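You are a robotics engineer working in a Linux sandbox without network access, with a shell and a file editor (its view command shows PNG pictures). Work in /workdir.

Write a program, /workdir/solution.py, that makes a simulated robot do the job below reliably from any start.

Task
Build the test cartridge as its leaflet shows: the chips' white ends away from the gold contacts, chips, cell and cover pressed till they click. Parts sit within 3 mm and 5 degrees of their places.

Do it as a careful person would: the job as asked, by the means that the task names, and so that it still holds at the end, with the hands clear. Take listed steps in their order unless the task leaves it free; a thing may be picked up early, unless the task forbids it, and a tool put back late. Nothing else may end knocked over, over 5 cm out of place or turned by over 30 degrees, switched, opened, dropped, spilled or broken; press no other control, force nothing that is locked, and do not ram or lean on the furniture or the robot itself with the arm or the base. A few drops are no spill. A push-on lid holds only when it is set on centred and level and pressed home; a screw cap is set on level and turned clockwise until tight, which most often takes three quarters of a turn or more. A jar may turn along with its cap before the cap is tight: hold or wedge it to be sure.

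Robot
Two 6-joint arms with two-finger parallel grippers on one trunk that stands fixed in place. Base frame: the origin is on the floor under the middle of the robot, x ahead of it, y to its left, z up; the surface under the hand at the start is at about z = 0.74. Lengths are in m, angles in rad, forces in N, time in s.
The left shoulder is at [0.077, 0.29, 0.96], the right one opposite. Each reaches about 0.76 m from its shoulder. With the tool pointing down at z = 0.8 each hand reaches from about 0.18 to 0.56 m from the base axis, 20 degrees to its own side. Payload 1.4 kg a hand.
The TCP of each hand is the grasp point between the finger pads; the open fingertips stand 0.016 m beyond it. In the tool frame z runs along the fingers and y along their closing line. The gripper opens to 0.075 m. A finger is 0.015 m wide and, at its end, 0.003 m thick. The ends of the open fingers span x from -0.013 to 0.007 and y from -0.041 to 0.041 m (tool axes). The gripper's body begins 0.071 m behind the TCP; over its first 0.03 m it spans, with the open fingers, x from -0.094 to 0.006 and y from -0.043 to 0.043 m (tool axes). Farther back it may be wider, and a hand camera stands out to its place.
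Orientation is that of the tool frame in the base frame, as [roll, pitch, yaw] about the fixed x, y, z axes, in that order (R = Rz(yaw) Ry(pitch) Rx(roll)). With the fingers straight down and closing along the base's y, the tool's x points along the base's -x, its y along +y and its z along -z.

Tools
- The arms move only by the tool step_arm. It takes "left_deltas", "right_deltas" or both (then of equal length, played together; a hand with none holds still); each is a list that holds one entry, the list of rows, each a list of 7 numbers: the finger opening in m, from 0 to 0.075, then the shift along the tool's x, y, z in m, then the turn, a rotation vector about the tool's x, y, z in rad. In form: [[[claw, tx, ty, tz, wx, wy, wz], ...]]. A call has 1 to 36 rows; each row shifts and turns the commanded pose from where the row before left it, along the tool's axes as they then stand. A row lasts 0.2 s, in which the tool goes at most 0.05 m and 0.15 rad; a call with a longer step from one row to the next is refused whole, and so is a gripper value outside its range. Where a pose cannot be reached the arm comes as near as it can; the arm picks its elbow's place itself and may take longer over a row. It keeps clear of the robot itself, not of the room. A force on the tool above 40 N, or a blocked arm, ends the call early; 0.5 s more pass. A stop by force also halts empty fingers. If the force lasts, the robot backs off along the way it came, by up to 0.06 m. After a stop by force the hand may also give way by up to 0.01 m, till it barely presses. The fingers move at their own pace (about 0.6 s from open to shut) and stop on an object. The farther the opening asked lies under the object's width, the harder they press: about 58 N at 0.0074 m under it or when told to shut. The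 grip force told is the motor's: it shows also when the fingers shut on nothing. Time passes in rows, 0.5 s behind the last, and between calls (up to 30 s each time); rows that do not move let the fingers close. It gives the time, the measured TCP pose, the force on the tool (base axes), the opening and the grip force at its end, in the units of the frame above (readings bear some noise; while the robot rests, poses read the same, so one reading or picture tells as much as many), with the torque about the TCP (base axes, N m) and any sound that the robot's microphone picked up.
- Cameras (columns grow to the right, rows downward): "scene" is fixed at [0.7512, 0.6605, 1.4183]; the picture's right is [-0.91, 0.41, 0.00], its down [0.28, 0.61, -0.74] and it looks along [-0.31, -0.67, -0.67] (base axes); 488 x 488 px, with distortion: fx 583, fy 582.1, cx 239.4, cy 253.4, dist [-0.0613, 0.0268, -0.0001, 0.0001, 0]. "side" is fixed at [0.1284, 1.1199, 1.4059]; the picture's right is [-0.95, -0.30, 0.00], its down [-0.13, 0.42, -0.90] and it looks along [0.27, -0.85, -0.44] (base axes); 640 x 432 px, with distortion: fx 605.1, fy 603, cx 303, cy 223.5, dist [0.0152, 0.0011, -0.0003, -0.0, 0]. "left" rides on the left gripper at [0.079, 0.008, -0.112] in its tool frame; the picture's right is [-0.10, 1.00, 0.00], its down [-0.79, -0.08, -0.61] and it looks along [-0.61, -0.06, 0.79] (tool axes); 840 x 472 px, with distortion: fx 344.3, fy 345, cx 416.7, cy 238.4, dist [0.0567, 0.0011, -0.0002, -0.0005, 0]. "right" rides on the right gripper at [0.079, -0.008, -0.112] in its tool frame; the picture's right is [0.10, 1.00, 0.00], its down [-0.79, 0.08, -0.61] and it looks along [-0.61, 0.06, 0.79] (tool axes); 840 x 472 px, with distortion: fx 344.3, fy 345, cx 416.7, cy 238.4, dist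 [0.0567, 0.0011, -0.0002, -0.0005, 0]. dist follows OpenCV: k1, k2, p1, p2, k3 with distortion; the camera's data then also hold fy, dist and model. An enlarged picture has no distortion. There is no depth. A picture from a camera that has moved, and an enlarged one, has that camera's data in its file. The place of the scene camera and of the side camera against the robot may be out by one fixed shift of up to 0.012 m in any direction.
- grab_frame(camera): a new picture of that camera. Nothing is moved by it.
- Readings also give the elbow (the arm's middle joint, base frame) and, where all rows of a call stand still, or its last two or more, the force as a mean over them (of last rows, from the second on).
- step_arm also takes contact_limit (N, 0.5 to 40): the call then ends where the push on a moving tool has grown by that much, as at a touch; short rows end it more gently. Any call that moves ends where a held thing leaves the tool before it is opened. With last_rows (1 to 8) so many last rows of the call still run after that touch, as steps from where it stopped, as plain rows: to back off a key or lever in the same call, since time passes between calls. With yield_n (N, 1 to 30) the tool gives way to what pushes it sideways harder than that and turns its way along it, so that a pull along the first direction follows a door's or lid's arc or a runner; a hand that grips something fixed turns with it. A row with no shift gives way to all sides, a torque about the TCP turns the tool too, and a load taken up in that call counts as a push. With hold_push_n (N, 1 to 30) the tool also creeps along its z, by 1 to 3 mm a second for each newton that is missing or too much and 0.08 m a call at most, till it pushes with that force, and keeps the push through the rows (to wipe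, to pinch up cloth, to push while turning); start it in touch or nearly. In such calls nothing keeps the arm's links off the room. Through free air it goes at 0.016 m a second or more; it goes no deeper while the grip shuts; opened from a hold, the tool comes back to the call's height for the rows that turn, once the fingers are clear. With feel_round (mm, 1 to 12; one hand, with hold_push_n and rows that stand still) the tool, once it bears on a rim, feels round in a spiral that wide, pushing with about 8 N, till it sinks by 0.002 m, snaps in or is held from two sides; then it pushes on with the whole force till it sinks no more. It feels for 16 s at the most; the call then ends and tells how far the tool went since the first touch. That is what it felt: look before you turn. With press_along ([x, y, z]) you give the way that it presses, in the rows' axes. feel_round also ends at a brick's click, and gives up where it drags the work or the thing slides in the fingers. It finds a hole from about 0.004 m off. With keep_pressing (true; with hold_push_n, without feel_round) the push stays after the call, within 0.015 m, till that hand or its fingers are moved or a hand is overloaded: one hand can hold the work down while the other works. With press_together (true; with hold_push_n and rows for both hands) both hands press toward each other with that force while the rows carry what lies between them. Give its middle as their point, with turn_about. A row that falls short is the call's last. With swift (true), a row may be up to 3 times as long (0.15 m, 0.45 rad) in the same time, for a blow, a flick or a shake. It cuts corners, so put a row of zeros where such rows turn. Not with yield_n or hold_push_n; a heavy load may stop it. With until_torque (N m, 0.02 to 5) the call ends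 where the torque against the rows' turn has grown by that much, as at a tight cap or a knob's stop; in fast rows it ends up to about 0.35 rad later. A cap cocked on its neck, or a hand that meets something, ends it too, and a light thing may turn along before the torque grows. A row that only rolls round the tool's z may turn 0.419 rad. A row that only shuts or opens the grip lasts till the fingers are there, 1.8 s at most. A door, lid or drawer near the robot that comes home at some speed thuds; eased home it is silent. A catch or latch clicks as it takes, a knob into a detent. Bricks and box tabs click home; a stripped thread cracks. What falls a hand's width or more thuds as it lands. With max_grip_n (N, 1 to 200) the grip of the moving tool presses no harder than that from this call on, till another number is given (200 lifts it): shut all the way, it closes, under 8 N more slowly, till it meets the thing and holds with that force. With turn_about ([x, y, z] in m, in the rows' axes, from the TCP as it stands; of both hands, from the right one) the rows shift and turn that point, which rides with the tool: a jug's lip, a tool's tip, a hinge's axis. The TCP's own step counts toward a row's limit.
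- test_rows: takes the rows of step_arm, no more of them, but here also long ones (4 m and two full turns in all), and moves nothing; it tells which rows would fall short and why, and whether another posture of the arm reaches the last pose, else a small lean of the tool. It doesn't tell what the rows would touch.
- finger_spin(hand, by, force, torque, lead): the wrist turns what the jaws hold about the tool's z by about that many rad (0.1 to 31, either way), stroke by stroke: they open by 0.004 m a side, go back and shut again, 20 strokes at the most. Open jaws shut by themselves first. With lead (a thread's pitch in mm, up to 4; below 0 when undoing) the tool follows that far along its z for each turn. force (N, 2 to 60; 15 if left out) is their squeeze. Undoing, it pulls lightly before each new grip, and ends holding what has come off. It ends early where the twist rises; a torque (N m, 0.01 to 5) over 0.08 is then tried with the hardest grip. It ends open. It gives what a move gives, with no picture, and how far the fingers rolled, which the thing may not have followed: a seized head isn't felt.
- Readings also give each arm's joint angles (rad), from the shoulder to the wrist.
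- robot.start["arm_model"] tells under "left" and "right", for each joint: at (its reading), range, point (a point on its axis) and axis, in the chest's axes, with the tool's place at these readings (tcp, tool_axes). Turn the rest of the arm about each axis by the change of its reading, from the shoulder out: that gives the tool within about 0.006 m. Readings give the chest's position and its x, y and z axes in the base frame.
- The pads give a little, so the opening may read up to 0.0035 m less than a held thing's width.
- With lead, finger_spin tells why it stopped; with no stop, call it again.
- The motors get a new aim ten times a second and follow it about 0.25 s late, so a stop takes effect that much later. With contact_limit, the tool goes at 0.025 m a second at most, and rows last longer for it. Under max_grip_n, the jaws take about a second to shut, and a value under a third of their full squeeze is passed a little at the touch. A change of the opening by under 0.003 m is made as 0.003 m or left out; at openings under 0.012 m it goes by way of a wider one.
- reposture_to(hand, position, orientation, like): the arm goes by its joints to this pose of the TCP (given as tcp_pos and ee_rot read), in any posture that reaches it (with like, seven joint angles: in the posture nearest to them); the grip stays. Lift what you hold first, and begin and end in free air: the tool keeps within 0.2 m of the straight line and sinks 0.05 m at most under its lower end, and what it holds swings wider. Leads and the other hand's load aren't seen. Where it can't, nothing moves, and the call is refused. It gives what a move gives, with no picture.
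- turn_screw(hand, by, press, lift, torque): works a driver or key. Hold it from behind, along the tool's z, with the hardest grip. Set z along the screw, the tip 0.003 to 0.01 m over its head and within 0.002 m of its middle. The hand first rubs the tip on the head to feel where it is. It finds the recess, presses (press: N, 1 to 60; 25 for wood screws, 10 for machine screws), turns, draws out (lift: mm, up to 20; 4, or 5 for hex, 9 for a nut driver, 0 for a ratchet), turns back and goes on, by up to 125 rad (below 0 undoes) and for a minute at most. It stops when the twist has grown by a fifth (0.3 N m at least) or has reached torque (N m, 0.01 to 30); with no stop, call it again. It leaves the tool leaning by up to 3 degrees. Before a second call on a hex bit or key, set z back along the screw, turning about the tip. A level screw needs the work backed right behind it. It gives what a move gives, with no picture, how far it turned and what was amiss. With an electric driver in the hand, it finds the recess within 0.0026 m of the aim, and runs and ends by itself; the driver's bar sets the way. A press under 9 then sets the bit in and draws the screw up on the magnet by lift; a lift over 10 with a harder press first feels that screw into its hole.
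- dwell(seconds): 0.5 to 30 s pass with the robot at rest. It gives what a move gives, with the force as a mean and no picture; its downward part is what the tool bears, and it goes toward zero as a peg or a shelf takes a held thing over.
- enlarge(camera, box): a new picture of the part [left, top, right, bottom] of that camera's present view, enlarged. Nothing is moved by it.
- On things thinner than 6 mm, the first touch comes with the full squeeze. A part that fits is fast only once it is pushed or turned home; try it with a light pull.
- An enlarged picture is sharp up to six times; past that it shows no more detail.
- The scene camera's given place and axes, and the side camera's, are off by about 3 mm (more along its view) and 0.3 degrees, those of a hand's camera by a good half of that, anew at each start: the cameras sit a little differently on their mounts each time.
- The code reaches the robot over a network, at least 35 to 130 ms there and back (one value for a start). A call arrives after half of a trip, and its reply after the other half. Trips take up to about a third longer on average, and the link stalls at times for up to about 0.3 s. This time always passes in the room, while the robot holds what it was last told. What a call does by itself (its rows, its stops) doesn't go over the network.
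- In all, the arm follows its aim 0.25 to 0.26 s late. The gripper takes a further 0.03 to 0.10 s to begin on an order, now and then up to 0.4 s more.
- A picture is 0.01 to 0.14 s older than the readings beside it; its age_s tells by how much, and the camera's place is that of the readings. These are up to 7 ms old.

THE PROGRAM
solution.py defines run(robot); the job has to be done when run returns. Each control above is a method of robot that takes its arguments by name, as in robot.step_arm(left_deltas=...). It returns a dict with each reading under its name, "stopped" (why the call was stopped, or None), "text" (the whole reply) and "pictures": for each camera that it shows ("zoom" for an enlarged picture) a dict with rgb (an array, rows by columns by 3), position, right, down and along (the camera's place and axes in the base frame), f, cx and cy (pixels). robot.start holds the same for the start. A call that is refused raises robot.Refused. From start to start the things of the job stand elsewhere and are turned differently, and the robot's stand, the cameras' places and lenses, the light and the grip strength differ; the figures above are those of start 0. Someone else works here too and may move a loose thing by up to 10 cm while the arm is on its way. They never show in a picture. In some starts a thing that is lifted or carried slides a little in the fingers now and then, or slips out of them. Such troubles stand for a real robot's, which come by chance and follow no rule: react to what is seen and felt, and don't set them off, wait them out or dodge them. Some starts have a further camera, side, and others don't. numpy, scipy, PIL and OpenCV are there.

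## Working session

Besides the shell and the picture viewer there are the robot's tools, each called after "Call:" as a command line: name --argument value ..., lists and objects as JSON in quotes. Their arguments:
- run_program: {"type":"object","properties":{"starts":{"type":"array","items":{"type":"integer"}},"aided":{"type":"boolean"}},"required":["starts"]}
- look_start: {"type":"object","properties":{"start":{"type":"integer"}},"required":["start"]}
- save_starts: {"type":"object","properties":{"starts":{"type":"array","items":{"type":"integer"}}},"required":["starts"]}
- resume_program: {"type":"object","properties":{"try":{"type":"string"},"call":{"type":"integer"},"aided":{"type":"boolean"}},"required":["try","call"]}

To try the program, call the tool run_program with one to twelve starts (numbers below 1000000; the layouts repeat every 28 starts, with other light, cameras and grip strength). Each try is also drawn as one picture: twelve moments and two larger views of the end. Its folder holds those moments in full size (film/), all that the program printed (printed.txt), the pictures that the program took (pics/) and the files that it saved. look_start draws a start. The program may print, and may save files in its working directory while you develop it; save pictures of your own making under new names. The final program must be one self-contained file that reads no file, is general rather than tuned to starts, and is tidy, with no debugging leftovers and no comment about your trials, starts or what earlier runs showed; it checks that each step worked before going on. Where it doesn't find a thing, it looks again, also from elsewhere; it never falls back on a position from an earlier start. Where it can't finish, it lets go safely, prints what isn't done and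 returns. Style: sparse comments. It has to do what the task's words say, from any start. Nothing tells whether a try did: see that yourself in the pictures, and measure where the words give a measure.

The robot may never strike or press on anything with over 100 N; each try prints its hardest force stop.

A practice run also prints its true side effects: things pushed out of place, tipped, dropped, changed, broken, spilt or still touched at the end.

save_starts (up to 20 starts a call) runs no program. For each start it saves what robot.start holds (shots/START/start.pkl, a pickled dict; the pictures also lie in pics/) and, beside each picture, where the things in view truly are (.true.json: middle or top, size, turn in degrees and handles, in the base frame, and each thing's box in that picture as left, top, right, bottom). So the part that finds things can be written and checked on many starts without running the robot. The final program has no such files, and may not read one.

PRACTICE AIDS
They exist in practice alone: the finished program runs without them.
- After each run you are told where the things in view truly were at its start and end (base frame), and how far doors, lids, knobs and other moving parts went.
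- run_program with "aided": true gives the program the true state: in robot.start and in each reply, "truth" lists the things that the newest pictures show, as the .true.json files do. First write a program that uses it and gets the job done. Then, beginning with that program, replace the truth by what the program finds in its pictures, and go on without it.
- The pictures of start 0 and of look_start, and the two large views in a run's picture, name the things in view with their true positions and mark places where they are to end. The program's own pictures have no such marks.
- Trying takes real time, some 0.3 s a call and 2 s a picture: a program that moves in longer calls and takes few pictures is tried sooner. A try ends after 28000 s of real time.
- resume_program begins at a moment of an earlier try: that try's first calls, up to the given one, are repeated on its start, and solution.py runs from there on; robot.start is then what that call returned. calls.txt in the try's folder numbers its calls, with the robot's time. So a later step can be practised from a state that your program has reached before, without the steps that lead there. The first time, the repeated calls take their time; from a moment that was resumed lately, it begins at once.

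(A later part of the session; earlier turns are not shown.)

```bash
cd /workdir && cat src/g_build.py
```

```text
# ---------------------------------------------------------------- building

class Trouble(Exception):
    """A step did not work; the build recovers and tries again."""


class Builder:
    SPOTS = [(510, 140), (510, -130), (600, 260), (380, 30), (600, -120), (430, 380), (420, -330),
             (600, 400), (600, 50), (330, 250)]  # looked at in turn, they show the bench within reach
    GRIP_FORCE, FIRM_GRIP = 25, 45
    PRESS_FORCES = (22, 26, 32)

    def __init__(self, robot):
        self.link = Link(robot)
        self.scene = Scene(self.link)
        self.plan = Planner(self.scene)
        self.arms, self.parked, self.lost_at = self.scene.arms, set(), []

    # ---- moving

    def other(self, arm):
        return next(a for a in self.arms.values() if a is not arm)

    def load(self, arm):
        return next((p for p in self.scene.parts if p.arm is arm), None)

    def check(self, arm, reply):
        part = self.load(arm)
        if part and arm.width() < 3:
            raise Trouble(f"the {part.kind.name} slipped out of the fingers")
        if reply["stopped"]:
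            raise Trouble(reply["stopped"])

    def raised(self, arm, T):
        """T, or so much higher that the gripper and its load pass over everything."""
        P, part = hand_points(T, arm.width()), self.load(arm)
        if part:
            P = np.vstack([P, apply(T @ part.held, part.kind.corners)])
        return shift(z=max(0, Scene.TABLE_HEIGHT + 46 - P[:, 2].min())) @ T

    def travel(self, arm, T, claw=None):
        """Goes to T, by way of an easy posture if the direct way is barred."""
        self.parked.discard(arm)
        self.check(arm, arm.follow(self.route(arm, T), claw))
        if arm.cut_short and norm(gap(arm.T, T)) > 20:
            for goal in (tool_pose((330, 300 * HANDS[arm.hand], 900)), T):
                self.check(arm, arm.follow(self.route(arm, goal)))
        if arm.adrift:
            arm.restate_aim()

    def route(self, arm, T):
        """Up, across by the joints so that the wrist turns the way it can, and down."""
        start, end = self.raised(arm, arm.T), self.raised(arm, T)
        q0, q1 = joints_for(arm.hand, start), joints_for(arm.hand, end)
        step = 30 if self.load(arm) else 42
        if np.isnan(q0 + q1).any():
            across = between(start, end, step, 7)
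        else:
            rows = np.ceil(1.3 * max(norm(gap(start, end)[:3]) / step, norm(q1 - q0) / 0.14)) + 1
            share = (1 - np.cos(np.linspace(0, np.pi, int(rows) + 1)[1:])) / 2
            share = 0.5 * share + 0.5 * np.arange(1, rows + 1) / rows
            across = [self.raised(arm, forward(arm.hand, q0 + (q1 - q0) * s)[0]) for s in share]
        return between(arm.T, start, 20, 7) + across + between(end, T, 20, 7)

    def park(self, arm):
        if arm not in self.parked:
            self.travel(arm, tool_pose((280, 410 * HANDS[arm.hand], 950)))
            self.parked.add(arm)

    def take_turn(self, hand):
        self.park(self.other(self.arms[hand]))
        return self.arms[hand]

    def home(self, arm, now, target, marks, back, tolerance, observe):
        """Corrects the arm until the marks of the pose now() lie on those of target().

        Gives how far it is still out along back, the way it came from.
        """
        aim = shift(z=0.8) @ arm.reading_for(target() @ inv(now()) @ arm.T)
        for attempt in range(12):
            self.check(arm, arm.settle(aim, 7 * back, 4 if attempt < 4 else 8))
            observe()
            off = apply(now(), marks) - apply(target(), marks)
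            along = off @ back
            aside = np.linalg.norm(off - np.outer(along, back), axis=1).max()
            if aside < tolerance * (1 + 0.1 * attempt) and abs(along.mean()) < 3 and np.ptp(along) < 1.8:
                return along.mean()
            gain = max(0.45, 0.7 ** attempt)
            aim = nudged(now(), gain * gap(now(), target())) @ inv(now()) @ arm.aim
        raise Trouble("the hand does not come to its place")

    # ---- looking

    def prepare(self):
        for arm in self.arms.values():
            self.park(arm)
            arm.calibrate()
        self.scene.find_kit()
        for spot in self.SPOTS:
            if self.scene.kit is None:
                arm = self.view(spot, 400)
                self.scene.find_kit(arm.shoot())
        if self.scene.kit is None:
            raise Trouble("the kit is not to be seen")

    def view(self, spot, distance):
        hand, T = viewpoint((*spot[:2], Scene.TABLE_HEIGHT), distance)
        arm = self.take_turn(hand)
        self.travel(arm, T, 0)
        return arm

    def survey(self, kinds, patience=3):
        """Looks from one place after another until these kinds are found."""
        views = [(spot, 300) for spot in self.lost_at] + [(spot, 460) for spot in self.SPOTS]
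        self.lost_at = []
        for spot, distance in views:
            if not self.scene.missing(kinds):
                break
            self.scene.search(self.view(spot, distance), sum(STEPS, []), patience)

    def forget(self, part):
        self.lost_at.append(part.middle())
        self.scene.lost[part.kind] = part.T
        self.scene.parts.remove(part)

    def observe(self, arm, part, spread=2, turning=4, at_work=False):
        """A close look at a part and, at_work, at its seat too."""
        also = [Part(part.kind, self.scene.seat(part.kind)).around(10)] if at_work else []
        for again, margin, doubt in ((False, 2 + 2 * spread, (spread, turning)), (True, 18, (6, 14))):
            if again and (at_work or part.arm is not arm):
                self.scene.locate(arm, 10)
            focus = np.vstack([part.around(margin), *also])
            pic = self.scene.look(arm, focus, part.kind.on is BOARD) if at_work else arm.shoot(focus)
            if (again or pic.anchored or not at_work) and self.scene.find(part, pic, *doubt).sure():
                return pic
        if not part.arm and not part.clicked:
            self.forget(part)
        raise Trouble(f"the {part.kind.name} is not where it was")

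    def misfit(self, part):
        """How far the part's corners are from their places: sideways, and its middle in height."""
        seat = self.scene.seat(part.kind)
        off = apply(inv(seat) @ part.T, part.kind.feet) - part.kind.feet
        return np.linalg.norm(off[:, :2], axis=1).max(), off[:, 2].mean(), tilt(inv(seat) @ part.T)

    def perched(self, part):
        """Whether the part is in its place, even if it rocks there on what it has to snap past."""
        aside, high, slant = self.misfit(part)
        if part.kind.presses and part.kind is not UNREAD_CHIP:
            return aside < 2.2 + slant / 8 and high < part.kind.proud + 5 and slant < 35
        return self.seated(part)

    def entered(self, part):
        aside, high, slant = self.misfit(part)
        return aside < 1.7 and high < (5.9 if part.kind.presses else 4.2) and slant < 18

    def seated(self, part):
        aside, high, slant = self.misfit(part)
        return part.kind is not UNREAD_CHIP and aside < 2.2 and high < 1.1 + 1.5 * part.clicked and slant < 3

    # ---- handling

    def close_on(self, arm, part, G, width, back):
        """From a little way off along back: lines the fingers up with grip G, moves in and shuts."""
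        P = hand_points(part.T @ G, width + Planner.SPARE_TO_TAKE)
        clear = (apply(part.T, part.kind.corners) @ back).max() - (P @ back).min() + 3
        solids = self.scene.solids(part)
        hover = next((h for h in clear + np.arange(0, 24, 4) if clearance(P + h * back, solids) > 5), clear)
        marks = lattice((-6, 6, -width / 2, width / 2, TIP, TIP), 100)
        out = self.home(arm, lambda: arm.T, lambda: shift(*hover * back) @ part.T @ G, marks, back, 1.2,
                        lambda: self.observe(arm, part))
        arm.push(-(hover + out) * back, 2)
        for attempt in range(5):
            self.observe(arm, part, 1.2, 3)
            off = gap(arm.T, part.T @ G)[:3]
            deep = off @ back
            if -0.9 - 0.1 * attempt < deep < 1.2 + 0.5 * attempt and norm(off) < 2.8 + 0.4 * attempt:
                break
            if norm(off) > 7 - attempt or attempt == 4:
                raise Trouble(f"the fingers do not get round the {part.kind.name}")
            arm.push(0.6 * off + 0.5 * min(deep, 0) * back)
        arm.grip(0, max_grip_n=self.GRIP_FORCE)
        if not min(width - 4.5, 0.83 * width) < arm.width() < width + 1.5:
            arm.grip(max(width, arm.width()) + 6)
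            raise Trouble(f"the fingers missed the {part.kind.name}")

    def pick(self, part):
        chosen = None
        for _ in range(4):
            costs = self.plan.pick(part)
            hand = min(costs, key=lambda h: costs[h].min())
            if not np.isfinite(costs[hand].min()):
                self.dislodge(part)
                raise Trouble(f"the {part.kind.name} could not be gripped where it lay")
            if chosen and costs[chosen[0]][chosen[1]] < costs[hand].min() + 1.2:
                break
            chosen = hand, costs[hand].argmin()
            arm, grip = self.take_turn(hand), chosen[1]
            self.travel(arm, self.raised(arm, shift(z=28) @ part.T @ part.kind.grips[grip]),
                        part.kind.widths[grip] + Planner.SPARE_TO_TAKE)
            self.scene.locate(arm)
            pic = self.observe(arm, part, 5, 8)
            if part.kind in BIG_CHIPS + [UNREAD_CHIP] and label_in_sight(part.T, pic):
                self.scene.read_chip(part, pic, 1.2, 3)
        G = part.kind.grips[grip]
        back = self.way_up(part.T @ G)
        self.close_on(arm, part, G, part.kind.widths[grip], back)
        part.put(part.T @ G @ inv(part.kind.holds[grip]), arm)
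        if self.scene.wedged(part):
            self.pull_free(part)
        else:
            self.check(arm, arm.push(16 * back, 2))
        self.observe(arm, part, 2.5, 6)

    def dislodge(self, part):
        """Pushes a part away from what keeps the fingers off it."""
        (hand, tool, way), up = self.plan.sweep(part), np.array([0, 0, 1.0])
        if hand:
            arm = self.take_turn(hand)
            self.travel(arm, shift(z=35) @ tool, 0)
            self.scene.locate(arm)
            self.observe(arm, part, 5, 8)
            out = self.home(arm, lambda: arm.T, lambda: shift(z=16) @ tool, [[0, 0, TIP]], up, 1.5,
                            lambda: self.scene.look(arm))
            arm.push(-(16 + out) * up, 2)
            arm.push(way, 8)
            part.put(shift(*0.7 * way) @ part.T)
        self.forget(part)

    def pull_free(self, part):
        """Pulls a wedged part straight out while the other hand holds the kit down."""
        arm, holder, free = part.arm, self.other(part.arm), False
        tool = self.plan.hold_down(part, holder.hand)
        if tool is not None:
            self.travel(holder, shift(z=25) @ tool, 0)
            self.scene.locate(holder)
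            holder.go(shift(z=3) @ tool)
            holder.bear(holder.downward(tool[:3, 3]), 27, [6] + [3] * 12)
            arm.grip(0, max_grip_n=self.FIRM_GRIP)
            start, rest = arm.aim, arm.lift_force()
            for k in range(12):
                stopped = arm.push(-4 * arm.downward(part.middle()), 2)["stopped"]
                free = not stopped and k > 3 and rest - arm.lift_force() < 9
                if stopped or free:
                    break
            if not free:
                arm.command(between(arm.aim, start, 10, 5))
            holder.go(shift(z=25) @ tool, step=10)
            self.park(holder)
        if not free:
            self.let_go(arm, 16 * self.way_up(arm.T))
            raise Trouble(f"the {part.kind.name} sticks in the foam")
        self.scene.follow_kit()

    @staticmethod
    def way_up(tool):
        """Upward, as far as that lies in the plane of the pads."""
        up = np.array([0, 0, 1]) - tool[2, 1] * tool[:3, 1]
        return up / norm(up)

    def let_go(self, arm, back, spare=Planner.SPARE_TO_LEAVE):
        part = self.load(arm)
        if part:
            part.put(part.T)
        arm.grip(arm.width() + 1 + spare)
        arm.push(back, 2)

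    def lay_down(self, part, place):
        arm = part.arm
        self.travel(arm, shift(z=22) @ place @ inv(part.held))
        self.scene.locate(arm)
        self.observe(arm, part, 2.5, 6)
        self.check(arm, arm.go(shift(z=6) @ place @ inv(part.held)))
        self.scene.locate(arm)
        arm.push([0, 0, place[2, 3] - part.T[2, 3] - 2.5], 4)
        self.let_go(arm, 18 * self.way_up(arm.T))
        part.put(shift(z=place[2, 3] - part.T[2, 3]) @ part.T)
        self.observe(arm, part, 4, 8)

    def hand_over(self, part):
        """Turns a part over by passing it from hand to hand."""
        giver, taker = part.arm, self.other(part.arm)
        place, grip = self.plan.meeting(part, taker.hand)
        if place is None:
            raise Trouble(f"there is no way to turn the {part.kind.name} over")
        G, width = part.kind.holds[grip], part.kind.widths[grip]
        self.travel(giver, place @ inv(part.held))
        self.observe(giver, part, 2.5, 6)
        self.travel(taker, part.T @ G @ shift(z=-75), width + Planner.SPARE_TO_TAKE)
        self.check(taker, taker.go(part.T @ G @ shift(z=-45)))
        self.scene.locate(taker)
        if part.kind in BIG_CHIPS + [UNREAD_CHIP]:
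            supposed = part.T
            if not self.scene.read_chip(part, taker.shoot(part.around(18)), 6, 8):
                raise Trouble("the chip's label cannot be read")
            if supposed[:3, 0] @ part.T[:3, 0] < 0:
                G = turn(z=180) @ G
        else:
            self.observe(taker, part, 6, 8)
        self.close_on(taker, part, G, width, -(part.T @ G)[:3, 2])
        part.put(part.T, taker)
        self.let_go(giver, -70 * giver.T[:3, 2], 12)
        self.park(giver)
        self.observe(taker, part, 3, 8)

    def fetch(self, part):
        """Ends with the part held in a way that suits its seat."""
        for attempt in range(4):
            self.pick(part)
            for turned in (False, True):
                direct = self.plan.seat_cost(part.arm.hand, part, self.plan.present_grip(part))[0]
                if part.kind is UNREAD_CHIP:
                    direct = np.inf
                if direct < Planner.REGRIP + 1 + 3 * attempt:
                    return
                detour, place = self.plan.place_to_lay(part)
                if direct < detour + Planner.REGRIP + 1:
                    return
                if np.isfinite(detour):
                    self.lay_down(part, place)
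                    break
                if turned or part.held[2, 2] < -0.3:
                    raise Trouble(f"the {part.kind.name} is badly held")
                self.hand_over(part)
        raise Trouble(f"no grip on the {part.kind.name} suits its place")

    def insert(self, part):
        arm, kind = part.arm, part.kind
        up = np.array([0, 0, 1.0])

        def above():
            return shift(*0.3 * arm.inward()[:2], kind.hover) @ self.scene.seat(kind)

        def observe(spread=2):
            if not self.observe(arm, part, spread, 2 * spread, True).anchored:
                if kind.on:
                    self.scene.part(kind.on).built = False
                raise Trouble(f"the place for the {kind.name} is not to be seen")

        self.travel(arm, shift(z=16) @ above() @ inv(part.held))
        self.scene.locate(arm)
        observe(3)
        for _ in range(3):
            out = self.home(arm, lambda: part.T, above, kind.feet, up, 0.7 if kind.on is SHELL else 0.5, observe)
            arm.push(-(kind.hover + out - kind.proud + 2.5) * up, 4)
            observe()
            if self.entered(part):
                if kind.presses:
                    arm.grip(0, max_grip_n=self.FIRM_GRIP)
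                    self.bear_down(arm, part, self.PRESS_FORCES[0])
                self.let_go(arm, 16 * self.way_up(arm.T))
                self.observe(arm, part, 2, 8, True)
                return arm
            self.check(arm, arm.push((kind.hover + 6) * up, 2))
        raise Trouble(f"the {kind.name} does not go in")

    def bear_down(self, arm, part, force):
        """Pushes a part down and toward the middle of its seat, and eases off again."""
        start, off = arm.aim, gap(self.scene.seat(part.kind), part.T)[:2]
        way = arm.downward(part.middle()) - 0.35 * np.r_[off.clip(-1, 1), 0]
        clicks = self.link.clicks
        arm.bear(way, force, [8] + [4] * 6)
        arm.command(between(arm.aim, start, 10, 5))
        part.clicked |= self.link.clicks > clicks

    def press(self, part, last):
        """Presses on the part with both fingertips till it clicks."""
        hand, tool, opening = self.plan.press(part, last)
        arm, up = self.take_turn(hand), np.array([0, 0, 1.0])
        height = part.kind.proud + 6
        self.travel(arm, shift(z=height + 10) @ tool, opening)
        self.scene.locate(arm)
        for force in self.PRESS_FORCES:
            self.home(arm, lambda: arm.T, lambda: shift(z=height) @ tool, [[0, 0, TIP]], up, 1.0,
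                      lambda: self.scene.look(arm, part.around(14), part.kind.on is BOARD))
            arm.push(-(height - part.kind.proud + 2) * up, 3)
            self.bear_down(arm, part, force)
            self.check(arm, arm.go(shift(z=height + 12) @ tool))
            self.observe(arm, part, 2, 8, True)
            if part.clicked or not self.perched(part):
                break

    def install(self, part):
        if not part.clicked:
            arm = self.inspect(part) if self.perched(part) else None
            if not self.perched(part):
                self.fetch(part)
                arm = self.insert(part)
            if part.kind.presses and self.perched(part) and not (part.clicked and self.seated(part)):
                self.press(part, arm)
        if not (part.clicked or self.seated(part)):
            raise Trouble(f"the {part.kind.name} does not sit in its place")
        self.scene.build_in(part)

    def inspect(self, part):
        arm = self.view(part.middle(), 160 + 2 * part.kind.radius)
        self.scene.locate(arm)
        self.observe(arm, part, 3, 8, part.kind.on is BOARD)
        return arm

    def recover(self):
        """Lays down what is still held and lifts both hands clear."""
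        for arm in sorted(self.arms.values(), key=lambda a: self.load(a) is not None):
            part = self.load(arm)
            if part:
                arm.grip(0)
            if arm not in self.parked:
                arm.push(-25 * arm.T[:3, 2] if arm.T[2, 2] > -0.6 else 20 * self.way_up(arm.T), 2)
            if part and arm.width() < 3:
                self.forget(part)
            if self.load(arm):
                self.set_aside(part)
            else:
                self.park(arm)

    def set_aside(self, part):
        arm = part.arm
        rests = [turn(y=pitch) @ turn(x=roll) for roll, pitch in UPRIGHT + UPSIDE_DOWN]
        cost, place = min((self.plan.place_to_lay(part, rest) for rest in rests), key=lambda o: o[0])
        if np.isfinite(cost):
            self.travel(arm, shift(z=25) @ place @ inv(part.held))
        arm.push([0, 0, -(part.middle()[2] - Scene.TABLE_HEIGHT + 10)], 20, contact_limit=12)
        self.let_go(arm, 25 * self.way_up(arm.T), 10)
        self.forget(part)

    def next_part(self, kinds):
        """The part of this step that is easiest to fetch."""
        self.survey(kinds, 5)
        todo = [p for p in self.scene.parts if not p.built
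                and (p.kind in kinds or p.kind is UNREAD_CHIP and kinds is BIG_CHIPS)]
        if not todo:
            raise Trouble(f"the {self.scene.missing(kinds)[0].name} is not to be found")
        if len(todo) == 1:
            return todo[0]
        return min(todo, key=lambda p: -1 if self.perched(p) else min(map(np.min, self.plan.pick(p).values())))

    def unbuilt(self, kinds):
        built = self.scene.fastened + [part.kind for part in self.scene.parts if part.built]
        return [kind for kind in kinds if kind not in built]

    def build(self):
        self.prepare()
        self.survey(sum(STEPS, []))
        troubles = [0] * len(STEPS)
        while self.unbuilt(sum(STEPS, [])):
            step = next(k for k, kinds in enumerate(STEPS) if self.unbuilt(kinds))
            try:
                self.install(self.next_part(STEPS[step]))
            except Trouble as trouble:
                print("Trouble:", trouble)
                troubles[step] += 1
                if troubles[step] > 4 + 2 * len(STEPS[step]):
                    raise
                self.recover()
                self.scene.follow_kit()


def run(robot):
    builder = Builder(robot)
    try:
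        builder.build()
    except (Trouble, robot.Refused) as trouble:
        print("Giving up:", trouble)
    builder.recover()
    for arm in builder.arms.values():
        builder.park(arm)
    left = builder.unbuilt(sum(STEPS, []))
    print("Not fitted: " + ", ".join(kind.name for kind in left) if left else "The cartridge is built.")
```

```bash
cd /workdir && cat src/e_scene.py
```

```text
# ---------------------------------------------------------------- finding things

def slopes(rgb):
    """Colour gradients, evened out so that faint and strong edges count nearly alike."""
    image = cv2.GaussianBlur(rgb.astype("f4"), (0, 0), 1.1)
    g = np.dstack([cv2.Sobel(image, -1, 1, 0), cv2.Sobel(image, -1, 0, 1)]) / 8
    g /= np.sqrt((g ** 2).sum(2, keepdims=True) + 36)
    return g[..., :3].copy(), g[..., 3:].copy()


def likely_poses(pic, kinds, spot, tier):
    """The kinds and poses, lying about spot, whose drawings are most like the picture."""
    uv = pic.project(spot + [0, 0, kinds[0].middle[2]])
    radius = kinds[0].radius * pic.fx / norm(spot - pic.T[:3, 3])
    scale = min(1, 26 / radius)
    window = pic.cut(uv - 2.2 * radius, uv + 2.2 * radius, scale)
    stamp = pic.cut(uv - 1.25 * radius, uv + 1.25 * radius, 2 * scale)
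    if not window or not stamp or stamp.w // 2 > window.w or stamp.h // 2 > window.h:
        return []
    seen, ground = slopes(window.rgb), np.median(window.rgb.reshape(-1, 3), 0)
    found = []
    for kind in kinds:
        for (roll, pitch), yaw in itertools.product(kind.rests[tier], range(0, 360, 15)):
            T = turn(z=yaw) @ turn(y=pitch) @ turn(x=roll) @ shift(*-kind.middle)
            rise = -apply(T, kind.corners)[:, 2].min()
            middle = pic.on_level(uv, spot[2] + rise)
            drawing = Drawing(stamp, [(kind.shape, shift(*middle) @ T)])
            rgb = np.where(drawing.ids[..., None] < 0, ground, drawing.rgb)
            model = slopes(cv2.resize(rgb, (stamp.w // 2, stamp.h // 2), interpolation=cv2.INTER_AREA))
            match = sum(cv2.matchTemplate(a, b, cv2.TM_CCORR) for a, b in zip(seen, model))
            _, best, _, corner = cv2.minMaxLoc(match)
            place = window.on_level(corner + (stamp.project(middle) - 0.5) / 2, middle[2])
            found.append((best / np.sqrt(1 + np.square(model).sum()), kind, shift(*place) @ T))
    return [f[1:] for f in sorted(found, key=lambda f: -f[0])]


def strangeness(pic, bodies):
    """For each pixel, 0 to 1: how unlike it is to what the known bodies should show there."""
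    drawing = Drawing(pic, bodies)
    seen, model = (np.log(cv2.GaussianBlur(rgb.astype("f4"), (0, 0), 0.8) + 25)
                   for rgb in (pic.rgb, drawing.rgb))
    hidden = drawing.hands(9) > 0
    off = seen - model
    off[hidden] = np.median(off[~hidden], 0)
    usual = cv2.medianBlur((off * 80 + 128).clip(0, 255).astype(np.uint8), 75)
    amount = np.abs(off - (usual - 128.0) / 80).max(2).astype("f4")
    return cv2.erode((amount - 0.12) / 0.3, np.ones((2, 2))).clip(0, 1) * ~hidden


def colour_error(pic, bodies, others):
    """How far the picture's colours are from the bodies', but for their brightness as a whole."""
    drawing = Drawing(pic, bodies + others)
    mine = drawing.shows(len(bodies))
    off = np.log((pic.rgb[mine] + 25.0) / (drawing.rgb[mine] + 25))
    return np.abs(off - np.median(off)).max(1).mean() if mine.any() else np.inf


def explains(pic, bodies, others):
    """Whether the picture's colours are more like the bodies' than like those behind them."""
    without, drawing = Drawing(pic, others), Drawing(pic, bodies + others)
    mine, seen = drawing.shows(len(bodies)), np.log(pic.rgb + 25.0)
    rest = ~mine & (without.hands(9) == 0)
    if mine.sum() < 100 or rest.sum() < 100:
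        return False
    seen -= np.median((seen - np.log(without.rgb + 25))[rest], 0)
    there, absent = ((seen - np.log(d.rgb + 25))[mine] for d in (drawing, without))
    there -= np.median(there).clip(-0.2, 0.2)
    return np.abs(there).max(1).mean() < 0.85 * np.abs(absent).max(1).mean() + 0.03


def in_the_open(pic, body, others):
    return Drawing(pic, [body] + others).shows(1).sum() > 0.45 * Drawing(pic, [body]).shows(1).sum()


def mat_pose(pic, level):
    """Roughly where the kit's blue mat lies."""
    cell = 4
    x, y = np.meshgrid(np.arange(150, 900, cell), np.arange(-700, 700, cell), indexing="ij")
    P = np.stack([x, y, np.full(x.shape, level)], -1)
    uv = pic.project(P).astype("f4")
    r, g, b = np.moveaxis(cv2.remap(pic.rgb, uv[..., 0], uv[..., 1], cv2.INTER_LINEAR) + 1.0, -1, 0)
    votes = np.where((b > 1.2 * r) & (g > 1.15 * r) & (b < 1.7 * g), 1, -0.3 * pic.shows(P)).astype("f4")
    u, v = np.meshgrid(*[np.arange(-300, 301, cell)] * 2, indexing="ij")
    found = []
    for yaw in range(-90, 90, 3):
        along = apply(turn(z=-yaw), np.stack([u, v, 0 * u], -1))
        mat = (np.abs(along[..., :2]) <= [100, 280]).all(-1).astype("f4")
        _, best, _, (j, i) = cv2.minMaxLoc(cv2.filter2D(votes, -1, mat, borderType=cv2.BORDER_CONSTANT))
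        found.append((best, x[i, j], y[i, j], yaw))
    _, x, y, yaw = max(found)
    return shift(x, y, level) @ turn(z=yaw)


class Part:
    """A part that has been found. While an arm holds it, held is its pose in that tool."""

    def __init__(self, kind, T):
        self.kind, self.lying = kind, T
        self.built = self.clicked = False
        self.arm = self.held = None

    @property
    def T(self):
        return self.arm.T @ self.held if self.arm else self.lying

    def put(self, T, arm=None):
        self.lying, self.arm, self.held = T, arm, arm and inv(arm.T) @ T

    def seen(self, T, pic):
        """Seen by the other hand, it tells where the holding hand is rather than how it is held."""
        if self.arm and self.arm.hand != pic.camera:
            self.arm.T = T @ inv(self.held)
        else:
            self.put(T, self.arm)

    def middle(self):
        return apply(self.T, self.kind.middle)

    def around(self, margin):
        return apply(self.T, lattice(self.kind.bounds + np.tile([-margin, margin], 3), 1000))


class Scene:
    """What is known of the bench. Its frame is the base's, as near as the kit's pose tells it."""

    TABLE_HEIGHT = 740

    def __init__(self, link):
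        self.link, self.kit, self.parts = link, None, []
        self.fastened = []  # kinds that have clicked home, and now go with the part that they are on
        self.lost = {}  # where parts that went missing were last seen
        self.doubtful = []  # spots that looked like a part but showed none
        self.arms = {hand: Arm(link, hand) for hand in HANDS}

    def part(self, kind):
        return next((p for p in self.parts if p.kind is kind), None)

    def seat(self, kind):
        if kind is UNREAD_CHIP:
            kind = self.unknown(BIG_CHIPS)[0]
        return (self.part(kind.on).T if kind.on else self.kit) @ kind.seat

    def unknown(self, kinds):
        return [kind for kind in kinds if not self.part(kind) and kind not in self.fastened]

    def missing(self, kinds):
        absent = self.unknown(kinds)
        unread = [p for p in self.parts if p.kind is UNREAD_CHIP]
        if len(unread) >= len(set(absent) & set(BIG_CHIPS)):
            return [kind for kind in absent if kind not in BIG_CHIPS]
        return absent

    def members(self, kind, T):
        return [(kind, T)] + [(k, T @ k.seat) for k in self.fastened if k.on is kind]

    def shapes(self, kind, T):
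        return [(k.shape, at) for k, at in self.members(kind, T)]

    def bodies(self, but=None, built=None):
        """Shapes and poses: all of them, those that stand fast (built), or the others."""
        fast, rest = [(KIT, self.kit)], []
        for part in self.parts:
            if part is not but:
                (fast if part.built else rest).extend(self.shapes(part.kind, part.T))
        for arm in self.arms.values():
            rest += finger_bodies(arm.T, arm.width()) + [(PALM, arm.T)]
        return {True: fast, False: rest, None: fast + rest}[built]

    def solids(self, but=None):
        return sum((solids_at(T, kind.boxes) for p in self.parts if p is not but and not p.arm
                    for kind, T in self.members(p.kind, p.T)), solids_at(self.kit, KIT_BOXES))

    def ground(self, P):
        """The height of the mat or the table under P."""
        on_mat = (np.abs(apply(inv(self.kit), P)[..., :2]) < [100, 280]).all(-1)
        return self.kit[2, 3] + np.where(on_mat, 0, TABLE)

    def height(self, kind, T):
        """How far a part at T is over the ground."""
        corners = apply(T, kind.corners)
        return (corners[:, 2] - self.ground(corners)).min()

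    def wedged(self, part):
        """Whether the part sticks in a foam block otherwise than through the block's slots."""
        x0, x1, y0, y1 = part.kind.bounds[:4] + [1.5, -1.5, 0.3, -0.3]
        T = inv(self.kit) @ part.T
        P = apply(T, lattice((x0, x1, y0, y1, 2, 2), 2))
        return any(((np.abs(P - [x, y, 7]) < [a, b, 4.5]).all(1)).any() and norm(T[:2, 3] - [x, y]) > 3
                   for x, y, a, b in FOAMS)

    def follow_kit(self):
        """In case the kit was pushed: finds it anew, and moves what lies on it along."""
        before = self.kit
        riders = [p for p in self.parts if not p.arm and self.ground(p.middle()) == before[2, 3]]
        self.find_kit()
        moved = gap(before, self.kit)
        if norm(moved[:3]) + 4 * abs(moved[5]) < 4 or abs(moved[5]) > 90:
            self.kit = before
        for part in riders:
            part.put(self.kit @ inv(before) @ part.T)

    def find_kit(self, pic=None):
        pic = pic or Picture.of(self.link.call("grab_frame", camera="scene")["pictures"]["scene"])
        level = self.TABLE_HEIGHT - TABLE
        eye, rough = pic.T[:3, 3], mat_pose(pic, level)
        parts = [(KIT, np.eye(4)), (SHELL.shape, SHELL.seat)]
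        fit = max((fit_pose([pic], parts, rough @ turn(z=yaw), variance(15, 12, 1.5, 3), [],
                            (25, 12, 6, 3, 2)) for yaw in (0, 180)), key=lambda f: f.score)
        if fit.sure(0.35, 60):
            kit = shift(*fit.T[:2, 3], level) @ turn(z=heading(fit.T))
            slant = apply(kit @ inv(fit.T), eye) - eye
            self.kit = shift(*-slant[:2]) @ kit

    def locate(self, arm, slack=0):
        """Wide looks, till the hand is found and no longer creeps."""
        for _ in range(4):
            before = arm.T
            pic = self.look(arm, slack=slack)
            if norm(gap(before, arm.T)[:3]) < 4 and (pic.anchored or slack):
                break
            slack = 10
            self.link.call("dwell", seconds=1)
        return pic

    def look(self, arm, focus=None, on_board=False, slack=0):
        """A picture from the arm's camera. What stands fast in it tells where the arm truly is.

        on_board lets the board alone settle that, since all else has a little play against it.
        """
        pic = arm.shoot(focus)
        T, cov = arm.T, 4 * arm.doubt() + slack ** 2 * variance(1, 1, 0.2, 0.2)
        fast, rest = [(shape, inv(T) @ at) for shape, at in self.bodies(built=True)], self.bodies(built=False)
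        doubt = np.sqrt(np.trace(cov[:3, :3])) + 2 * np.sqrt(np.trace(cov[3:, 3:]))
        radii = [r for r in (40, 20, 8, 4) if r < 1.5 * doubt] + [2, 1] + [0.5] * (focus is not None)
        fit = fit_pose([pic], fast, T, cov, rest, radii[:-2] if on_board else radii)
        if on_board:
            rest += [(shape, fit.T @ at) for shape, at in fast if shape is not BOARD.shape]
            board = [(shape, at) for shape, at in fast if shape is BOARD.shape]
            fit = fit_pose([pic], board, fit.T, cov, rest, (2, 1, 0.5), T)
        if fit.sure(0.4):
            arm.seen_at(T @ inv(fit.T) @ T, fit.cov)
            for other in self.arms.values():
                if not other.error.sightings:
                    other.drift[:3] = arm.drift[:3]
        pic.T, pic.anchored = arm.T @ arm.mount, fit.sure(0.4)
        return pic

    def fit(self, kind, T, pic, spread, turning, but=None):
        """The best pose near T. Unless the part is held, a level one is preferred."""
        radii = [r for r in (12, 6, 3) if r <= 2.5 * spread] + [1.5, 0.8, 0.5]
        middle = shift(*kind.middle)
        guesses = [(T @ middle, turning, 0)]
        if abs(T[2, 2]) > 0.96 and not (but and but.arm):
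            guesses.append((levelled(T @ middle), 0.8, 0.04))
        looks = [self.shapes(kind, inv(middle))] + [[(shape, inv(middle))] for shape in kind.guises]
        others = self.bodies(but)
        fits = [(fit_pose([pic], shapes, guess, variance(spread, spread, lean, turning), others, radii),
                 bonus) for guess, lean, bonus in guesses for shapes in looks]
        fit = max(fits, key=lambda f: f[0].score + f[1])[0]
        fit.T = fit.T @ inv(middle)
        return fit

    def merit(self, pic, kind, fit, but=None):
        return fit.score - colour_error(pic, self.shapes(kind, fit.T), self.bodies(but))

    def believable(self, pic, kind, fit):
        if not fit.sure() or not -12 < self.height(kind, fit.T) < 30:
            return False
        return fit.sure(0.8, 80) or explains(pic, self.shapes(kind, fit.T), self.bodies())

    def find(self, part, pic, spread, turning):
        """Corrects a part's pose by a picture, if the part is there; gives the fit."""
        fit = self.fit(part.kind, part.T, pic, spread, turning, part)
        while spread > 1.1 and not fit.sure(0.7):
            spread, turning = spread / 2, turning / 2
            fit = max(fit, self.fit(part.kind, part.T, pic, spread, turning, part), key=lambda f: f.score * f.sure())
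        if fit.sure():
            part.seen(fit.T, pic)
        return fit

    def read_chip(self, part, pic, spread, turning):
        """Whether the chip is there, with any label that it may have, either way round."""
        kinds = self.unknown(BIG_CHIPS) + [part.kind] * (part.kind in BIG_CHIPS)
        fits = [(self.fit(kind, part.T @ turn(z=yaw), pic, spread, turning, part), kind, yaw)
                for kind in kinds for yaw in (0, 180)]
        fit, kind, yaw = max(fits, key=lambda f: self.merit(pic, f[1], f[0], part))
        if fit.sure():
            part.kind = kind
            part.put(part.T @ turn(z=yaw), part.arm)
            part.seen(fit.T, pic)
        return fit.sure()

    def usual_places(self, kind):
        places = [self.kit @ home for home in kind.homes]
        if kind in self.lost and kind.on and self.part(kind.on):
            places += [self.seat(kind) @ shift(z=kind.proud), self.lost[kind]]
        return places

    def search(self, arm, kinds, patience):
        """Looks for the missing ones among kinds in what the arm's camera sees."""
        wide = self.locate(arm)
        for kind in self.missing(kinds):
            for place in self.usual_places(kind):
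                part = Part(kind, place)
                if self.in_sight(wide, part.around(0)) > 0.3:
                    pic = arm.shoot(part.around(10))
                    if self.believable(pic, kind, self.find(part, pic, 2, 3)):
                        self.add(part)
                        break
        for group in ([COVER], [BOARD], [SHELL], BIG_CHIPS, [LOGIC_CHIP], [CELL]):
            failed, first = [], group[0]
            if any(self.in_sight(wide, Part(first, self.kit @ T).around(0)) < 0.3 for T in first.homes):
                continue
            while len(failed) < patience:
                wanted = [kind for kind in self.missing(kinds) if kind in group]
                spot = self.strange_spot(wide, first.radius, failed) if wanted else None
                if spot is None:
                    break
                zoom = arm.shoot(spot + lattice((-1, 1, -1, 1, 0, 0), 2) * 2.3 * first.radius)
                if not self.identify(zoom, wanted + [UNREAD_CHIP] * (group is BIG_CHIPS), spot):
                    failed.append(spot)
            self.doubtful += failed

    def add(self, part):
        self.parts.append(part)
        if part.kind is SHELL and norm(gap(part.T, self.seat(SHELL))) < 3.5:
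            part.put(self.seat(SHELL))
            part.built = True

    def build_in(self, part):
        if part.kind.presses:
            self.parts.remove(part)
            self.fastened.append(part.kind)
        else:
            seat = self.seat(part.kind)
            off = inv(seat) @ part.T
            part.put(seat @ shift(*off[:2, 3]) @ turn(z=heading(off)))
            part.built = True

    def in_sight(self, pic, P):
        """The share of the points that the picture shows."""
        u, v = pic.project(P[pic.shows(P, 5)]).astype(int).T
        return (Drawing(pic, self.bodies()).hands(4)[v, u] == 0).sum() / len(P)

    def strange_spot(self, pic, radius, failed):
        """The place within reach that looks most like an unknown thing of that size."""
        uv = np.stack(np.meshgrid(np.arange(pic.w), np.arange(pic.h)), -1)
        P = pic.on_level(uv, self.kit[2, 3])
        x, y = P[..., 0], np.abs(P[..., 1])
        within = (x > 220) & (y < 540) & (np.hypot(x - 60, y - 300) < 700)
        x, y, _ = np.moveaxis(apply(inv(self.kit), P), -1, 0)
        lettering = (np.abs(x + 91) < 6) & (np.abs(y) < 48)
        strange = strangeness(pic, self.bodies()) * (within & ~lettering)
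        strange *= np.clip(1 - (x - LEAFLET_FOOT) / 40, 0, 1)
        for spots, weight in ((failed, 0), (self.doubtful, 0.4)):
            if spots:
                near = cKDTree(spots).query(P[::4, ::4])[0] < radius + 12
                strange[cv2.resize(near.astype(np.uint8), (pic.w, pic.h)) > 0] *= weight
        size = radius * pic.fx / norm(P[pic.h // 4, pic.w // 2] - pic.T[:3, 3])
        _, most, _, peak = cv2.minMaxLoc(cv2.GaussianBlur(strange.astype("f4"), (0, 0), 0.45 * size))
        if most < 0.04:
            return None
        level = self.ground(P[peak[::-1]])
        if (np.abs(apply(inv(self.seat(SHELL)), pic.on_level(peak, level + 15)))[:2] < [29, 62]).all():
            level = level + 10 * any(p.built for p in self.parts if p.kind is BOARD)
        return pic.on_level(peak, level + 5) - [0, 0, 5]

    def identify(self, pic, kinds, spot):
        found, known = [], [apply(T, k.middle) for p in self.parts for k, T in self.members(p.kind, p.T)]
        for tier in (0, 1):
            for kind, T in likely_poses(pic, kinds, spot, tier)[:5]:
                fit = self.fit(kind, T, pic, 5, 12)
                alone = all(norm(apply(fit.T, kind.middle) - middle) > 7 for middle in known)
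                if fit.sure(0.62, 40) and alone and self.believable(pic, kind, fit):
                    if in_the_open(pic, (kind.shape, fit.T), self.bodies()):
                        found.append((self.merit(pic, kind, fit), fit, kind))
            if any(fit.sure(0.75) for _, fit, _ in found):
                break
        if found:
            _, fit, kind = max(found, key=lambda f: f[0])
            unread = kind in BIG_CHIPS and not label_in_sight(fit.T, pic)
            ray = pic.T[:3, 3] - fit.T[:3, 3]
            sunk = max(0, -self.height(kind, fit.T))
            self.add(Part(UNREAD_CHIP if unread else kind, shift(*sunk * ray / ray[2]) @ fit.T))
        return bool(found)


def label_in_sight(T, pic):
    way = pic.T[:3, 3] - T[:3, 3]
    return T[:3, 2] @ way > 0.15 * norm(way)
```

```bash
cd /workdir && cat src/f_plan.py && cat build.sh && cat dev/ed.py
```

```text
# ---------------------------------------------------------------- choosing grips and places

def shortfall(value, wanted):
    return np.maximum(wanted - value, 0)


def cheapest(costs, count):
    order = np.argsort(costs)[:count]
    return order[np.isfinite(costs[order])]


def crowding(room):
    return np.where(room > -3, 0.25 * shortfall(room, 4) + 3 * shortfall(room, 1.5), np.inf)


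def viewpoint(spot, distance):
    """The hand and the tool pose that show a spot best, well clear of the fingers."""
    back = shift(*-(EYE + distance * np.array([-0.37, 0, 0.93])))
    options = [(8 * shortfall(ease(hand, T), 0.3) + abs(lean - 5) / 30 + abs(yaw) / 60
                + 0.01 * shortfall(side * T[1, 3], 50) + 0.05 * shortfall(T[0, 3], 250), hand, T)
               for hand, side in HANDS.items() for yaw in range(-45, 46, 15)
               for lean in range(-15, 36, 5) for T in [tool_pose(spot, yaw, lean) @ back]]
    return min(options, key=lambda option: option[0])[1:]


class Planner:
    SPARE_TO_TAKE, SPARE_TO_LEAVE = 10, 5.5  # how much wider than the part the fingers open
    REGRIP, HANDOVER = 3, 6

    def __init__(self, scene):
        self.scene = scene

    def reach_cost(self, hand, tools):
        """How awkward it is for a hand to work from above at tool poses; infinite if it can't."""
        arm = self.scene.arms[hand]
        room = np.minimum(arm.ease(tools), arm.ease(shift(z=25) @ tools))
        down, view = -tools[..., 2, 2], tools[..., 2, :3] @ EYE / norm(EYE)
        cost = (10 * shortfall(room, 0.25) + 30 * shortfall(room, 0.13) + 2 * (1 - down)
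                + 6 * shortfall(view, 0.55))
        return np.where((room > 0.003) & (down > 0.62), cost, np.inf)

    def work_cost(self, hand, tools, widths, spare, solids, own=()):
        """reach_cost, plus a cost for coming near things with the fingers open or shut."""
        cost = self.reach_cost(hand, tools)
        ok = np.flatnonzero(np.isfinite(cost))
        wide, shut = (hand_points(tools[ok], widths[ok] + extra) for extra in (spare, 0))
        room = np.minimum(clearance(wide, solids), clearance(shut, solids))
        room = np.minimum(room, 2 * clearance(wide, own))
        P = apply(inv(self.scene.kit), wide)
        near_leaflet = (P[..., 0] - LEAFLET_FOOT - 0.5 * (P[..., 2] - TABLE)).max(-1)
        cost[ok] += crowding(room) + 0.12 * np.maximum(near_leaflet, 0)
        return cost

    def grip_cost(self, hand, part, T, spare, grips=None):
        """The cost of holding the part at T: with each grip of its kind, or as it is held now."""
        kind = part.kind
        grips, widths = grips or (kind.grips, kind.widths)
        return self.work_cost(hand, T @ grips, widths, spare, self.scene.solids(part),
                              solids_at(T, kind.boxes))

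    def seat_cost(self, hand, part, grips=None):
        """The cost of pushing the part home with each grip, or of setting it on with a given one."""
        kind = part.kind
        T = self.scene.seat(kind) @ shift(z=kind.proud * (1 if grips else 0.5))
        grips = grips or (kind.holds, kind.widths)
        askew = (T @ grips[0])[:, :2] @ WRIST - T[:2, 3]
        return (self.grip_cost(hand, part, T, self.SPARE_TO_LEAVE, grips)
                + bool(kind.presses) * (np.linalg.norm(askew, axis=1) / 75) ** 2)

    @staticmethod
    def present_grip(part):
        return inv(part.held)[None], np.array([part.arm.width() + 1])

    def free_places(self, part, rest=np.eye(4)):
        """Poses in which the part would lie on the mat or the table with room all round."""
        kit, kind = self.scene.kit, part.kind
        places = np.array([kit @ shift(x, y) @ turn(z=yaw) for x in range(-215, 70, 35)
                           for y in range(-245, 246, 35) for yaw in range(0, 360, 15)])
        x0, x1, y0, y1 = kind.bounds[:4] + [-17, 17, -17, 17]
        P = np.swapaxes(places[:, :3, :3] @ lattice((x0, x1, y0, y1, 2, 13), 13).T + places[:, :3, 3:], 1, 2)
        ground = self.scene.ground(P)
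        places[:, 2, 3] = ground[:, 0]
        P[..., 2] += ground - kit[2, 3]
        ok = (np.ptp(ground, axis=1) == 0) & (P[..., 0].min(1) > 250)
        ok &= apply(inv(kit), P)[..., 0].max(1) < LEAFLET_FOOT
        places = places[ok][clearance(P[ok], self.scene.solids(part)) > 0]
        return places @ shift(z=-apply(rest, kind.corners)[:, 2].min()) @ rest

    def on_flat(self, hand, places, grips, widths):
        """For each place and grip: the cost of holding the part there on bare ground."""
        room = 2.5 * hand_points(grips, widths)[..., 2].min(-1)
        return self.reach_cost(hand, places[:, None] @ grips) + crowding(room)

    def onward(self, part, places, at_seat):
        """For each place: the cost of taking the part from there to its seat."""
        kind, best = part.kind, np.full(len(places), np.inf)
        for hand in HANDS:
            k = cheapest(at_seat[hand] + kind.costs, 40)
            costs = self.on_flat(hand, places, kind.grips[k], kind.widths[k])
            best = np.minimum(best, (costs + at_seat[hand][k] + kind.costs[k]).min(1, initial=np.inf))
        return best

    def pick(self, part):
        """For each hand, the cost of each grip on the part as it lies, with all that follows."""
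        kind = part.kind
        at_seat = {hand: self.seat_cost(hand, part) for hand in HANDS}
        height = self.scene.height(kind, part.T)
        T = shift(z=-height * (height < 3 and abs(part.T[2, 2]) > 0.99)) @ part.T
        here = {hand: self.grip_cost(hand, part, T, self.SPARE_TO_TAKE) + kind.costs for hand in HANDS}
        from_below = kind.grips[:, 2, 2] > -0.3
        total = {hand: here[hand] + np.where(from_below, self.HANDOVER, at_seat[hand]) for hand in HANDS}
        if min(total[hand].min() for hand in HANDS) > self.REGRIP:
            places = self.free_places(part)
            onward = self.onward(part, places, at_seat)
            for hand in HANDS:
                k = cheapest(here[hand], 80)
                costs = self.on_flat(hand, places, kind.holds[k], kind.widths[k]) + onward[:, None]
                total[hand][k] = np.minimum(total[hand][k],
                                            here[hand][k] + self.REGRIP + costs.min(0, initial=np.inf))
        return total

    def place_to_lay(self, part, rest=None):
        """Where to lay the held part, upright for a better grip or else in a given rest; the cost."""
        hand, grip = part.arm.hand, self.present_grip(part)
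        lying = np.eye(4) if rest is None else rest
        tips = hand_points(lying @ grip[0][0], grip[1][0])[:, 2].min()
        drop = shortfall(tips, apply(lying, part.kind.corners)[:, 2].min() + 0.6)
        places = shift(z=drop) @ self.free_places(part, lying)
        costs = self.reach_cost(hand, places @ grip[0][0]) + (drop if drop < 5 else np.inf)
        costs += np.linalg.norm(places[:, :2, 3] - part.T[:2, 3], axis=1) / 400
        if rest is None:
            costs += self.onward(part, places, {h: self.seat_cost(h, part) for h in HANDS})
        options = [(costs[k] - self.reach_cost(hand, places[k] @ grip[0][0])
                    + self.grip_cost(hand, part, places[k], self.SPARE_TO_LEAVE, grip)[0], places[k])
                   for k in cheapest(costs, 15)]
        return min(options, key=lambda option: option[0], default=(np.inf, None))

    def press(self, part, last):
        """The hand, pose and opening at which both fingertips bear on the seated part.

        The wrist is soft, so the push runs along the line from it to the fingertips.
        """
        kind = part.kind
        top = self.scene.seat(kind) @ shift(z=kind.top)
        tools, widths = map(np.array, zip(*[(top @ turn(z=yaw + flip) @ tip, width) for yaw, width in kind.presses
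                                            for flip in (0, 180) for tip in TIPS]))
        askew = tools[:, :2, :] @ WRIST - top[:2, 3]
        tools[:, :2, 3] += 0.04 * askew
        change = np.linalg.norm(tools[:, :3, :3] - last.T[:3, :3], axis=(1, 2))
        costs = {hand: self.work_cost(hand, tools, widths, 0, self.scene.solids(part))
                 + (np.linalg.norm(askew, axis=1) / 35) ** 2
                 + (0.4 * change if hand == last.hand else 1.5) for hand in HANDS}
        hand = min(costs, key=lambda h: costs[h].min())
        return hand, tools[costs[hand].argmin()], widths[costs[hand].argmin()]

    def sweep(self, part):
        """The hand, first pose and shift with which shut fingers push the part into the open."""
        corners, middle, solids = apply(part.T, part.kind.corners), part.middle(), self.scene.solids(part)
        tips = np.array([turn(z=yaw) @ tip for yaw in range(-60, 61, 30) for tip in TIPS[7::3]])
        low, options = corners[:, 2].min(), [(np.inf, None, None, None)]
        for angle, level in itertools.product(range(0, 360, 30), np.arange(low + 2.5, corners[:, 2].max() - 2, 2.5)):
            way = turn(z=angle)[:3, 0]
            behind = ((middle - corners) @ way).max() + 8
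            goal = apply(shift(*(behind + 6) * way + [0, 0, 5]) @ part.T, lattice(part.kind.bounds, 8))
            there = shortfall(clearance(goal, solids), 12) + abs(goal[:, 0].mean() - 400) / 50 + (level - low) / 3
            tools = shift(*(middle - behind * way)[:2], level) @ tips
            for hand in HANDS:
                costs = np.max([self.work_cost(hand, shift(*s * way) @ tools, np.zeros(len(tools)), 0, solids)
                                for s in np.linspace(0, behind + 12, 4)], 0)
                options.append((costs.min() + there, hand, tools[costs.argmin()], (behind + 12) * way))
        return min(options, key=lambda option: option[0])[1:]

    def hold_down(self, part, hand):
        """A pose in which that hand's shut fingertips bear on the mat, near the held part."""
        kit, holder = self.scene.kit, part.arm
        tools = np.array([kit @ shift(x, y) @ turn(z=yaw) @ tip for x in range(-90, 91, 15)
                          for y in range(-255, 256, 15) for yaw in range(-90, 91, 30) for tip in TIPS[7::2]])
        way = tools[:, :3, 3] - part.middle()
        tools = tools[(HANDS[hand] * way[:, 1] > 50) & (np.linalg.norm(way, axis=1) < 320)]
        costs = np.linalg.norm(tools[:, :3, 3] - part.middle(), axis=1) / 30 + self.reach_cost(hand, tools)
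        costs += (np.linalg.norm(tools[:, :2] @ WRIST - tools[:, :2, 3], axis=1) / 50) ** 2
        busy, solids = cKDTree(hand_points(holder.T, holder.width())), self.scene.solids()
        for k in cheapest(costs, None):
            P = hand_points(tools[k], 0)
            if busy.query(P)[0].min() > 42 and clearance(P + [0, 0, 8], solids[:1] + solids[2:]) > 8:
                return tools[k]

    def taking_grips(self, part, taker):
        """For each grip: the cost for the other hand to take the held part so and go on with it."""
        kind, (giving, width) = part.kind, self.present_grip(part)
        costs = kind.costs + 4 * shortfall(-kind.holds[:, 2, 2], 0.95)
        if kind is not UNREAD_CHIP:
            costs += np.minimum(self.seat_cost(taker, part), self.REGRIP)
        facing = kind.holds[:, :3, 2] @ giving[0, :3, 2] < -0.4
        costs[~facing | (kind.holds[:, 2, 2] > -0.8)] = np.inf
        giver = cKDTree(hand_points(giving[0], width[0]))
        for k in np.flatnonzero(np.isfinite(costs)):
            P = hand_points(kind.holds[k], kind.widths[k] + np.array([0, self.SPARE_TO_TAKE]))
            room = giver.query(P.reshape(-1, 3), distance_upper_bound=20)[0].min()
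            costs[k] += crowding(min(room, 20) - 4.5) + crowding(2 * clearance(P[1], solids_at(np.eye(4), kind.boxes)))
        return costs

    def posture_cost(self, hand, tools, middles):
        """How awkward tool poses are for a hand that meets the other one at middles."""
        arm = self.scene.arms[hand]
        room = np.minimum(arm.ease(tools), arm.ease(tools @ shift(z=-70)))
        wrist = tools[..., :3, :] @ WRIST
        ok = (room > 0.12) & (HANDS[hand] * (wrist - middles)[..., 1] > 70)
        cost = np.where(ok, 8 * shortfall(room, 0.35), np.inf)
        P = hand_points(tools[ok], np.full(ok.sum(), 50))[:, ::3]
        cost[ok] += np.where((P[..., 2].min(1) > self.scene.kit[2, 3] + 38) & (P[..., 0].min(1) > 200),
                             0, np.inf)
        return cost

    def meeting(self, part, taker):
        """A pose for the held part in the air, and the grip with which the other hand takes it."""
        kind, level = part.kind, self.scene.kit[2, 3]
        grip_costs = self.taking_grips(part, taker)
        turns = np.array([pose(R) for R in Rotation.random(2500, random_state=0).as_matrix()])
        poses = np.concatenate([shift(x, y, level + z) @ turns @ shift(*-kind.middle)
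                                for x in (320, 370) for y in (-50, 0, 50) for z in (60, 85, 110)])
        middles = poses[:, :3, :] @ np.r_[kind.middle, 1]
        costs = self.posture_cost(part.arm.hand, poses @ inv(part.held), middles) + middles[:, 2] / 50
        costs += 0.3 * np.linalg.norm(poses[:, :3, :3] - part.T[:3, :3], axis=(1, 2))
        near = np.flatnonzero(np.isfinite(costs))
        options = [(np.inf, None, None)]
        for k in cheapest(grip_costs, None):
            if grip_costs[k] + costs.min() > min(option[0] for option in options) - 1:
                break
            total = costs[near] + self.posture_cost(taker, poses[near] @ kind.holds[k], middles[near])
            options += [(total[i] + grip_costs[k], poses[near[i]], k) for i in cheapest(total, 1)]
        return min(options, key=lambda option: option[0])[1:]


#!/bin/bash
# build.sh [final | extra tail file]: makes solution.py
cd /workdir
cat src/[a-y]_*.py > solution.py
[ "$1" = final ] || cat dev/dbg.py $1 >> solution.py
python -c "import ast;ast.parse(open('solution.py').read())" && wc -l solution.py
def sub(p,*pairs):
    p='/workdir/'+p;s=open(p).read()
    for a,b in zip(pairs[::2],pairs[1::2]):
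        assert s.count(a)==1,(s.count(a),a)
        s=s.replace(a,b)
    open(p,'w').write(s)
```

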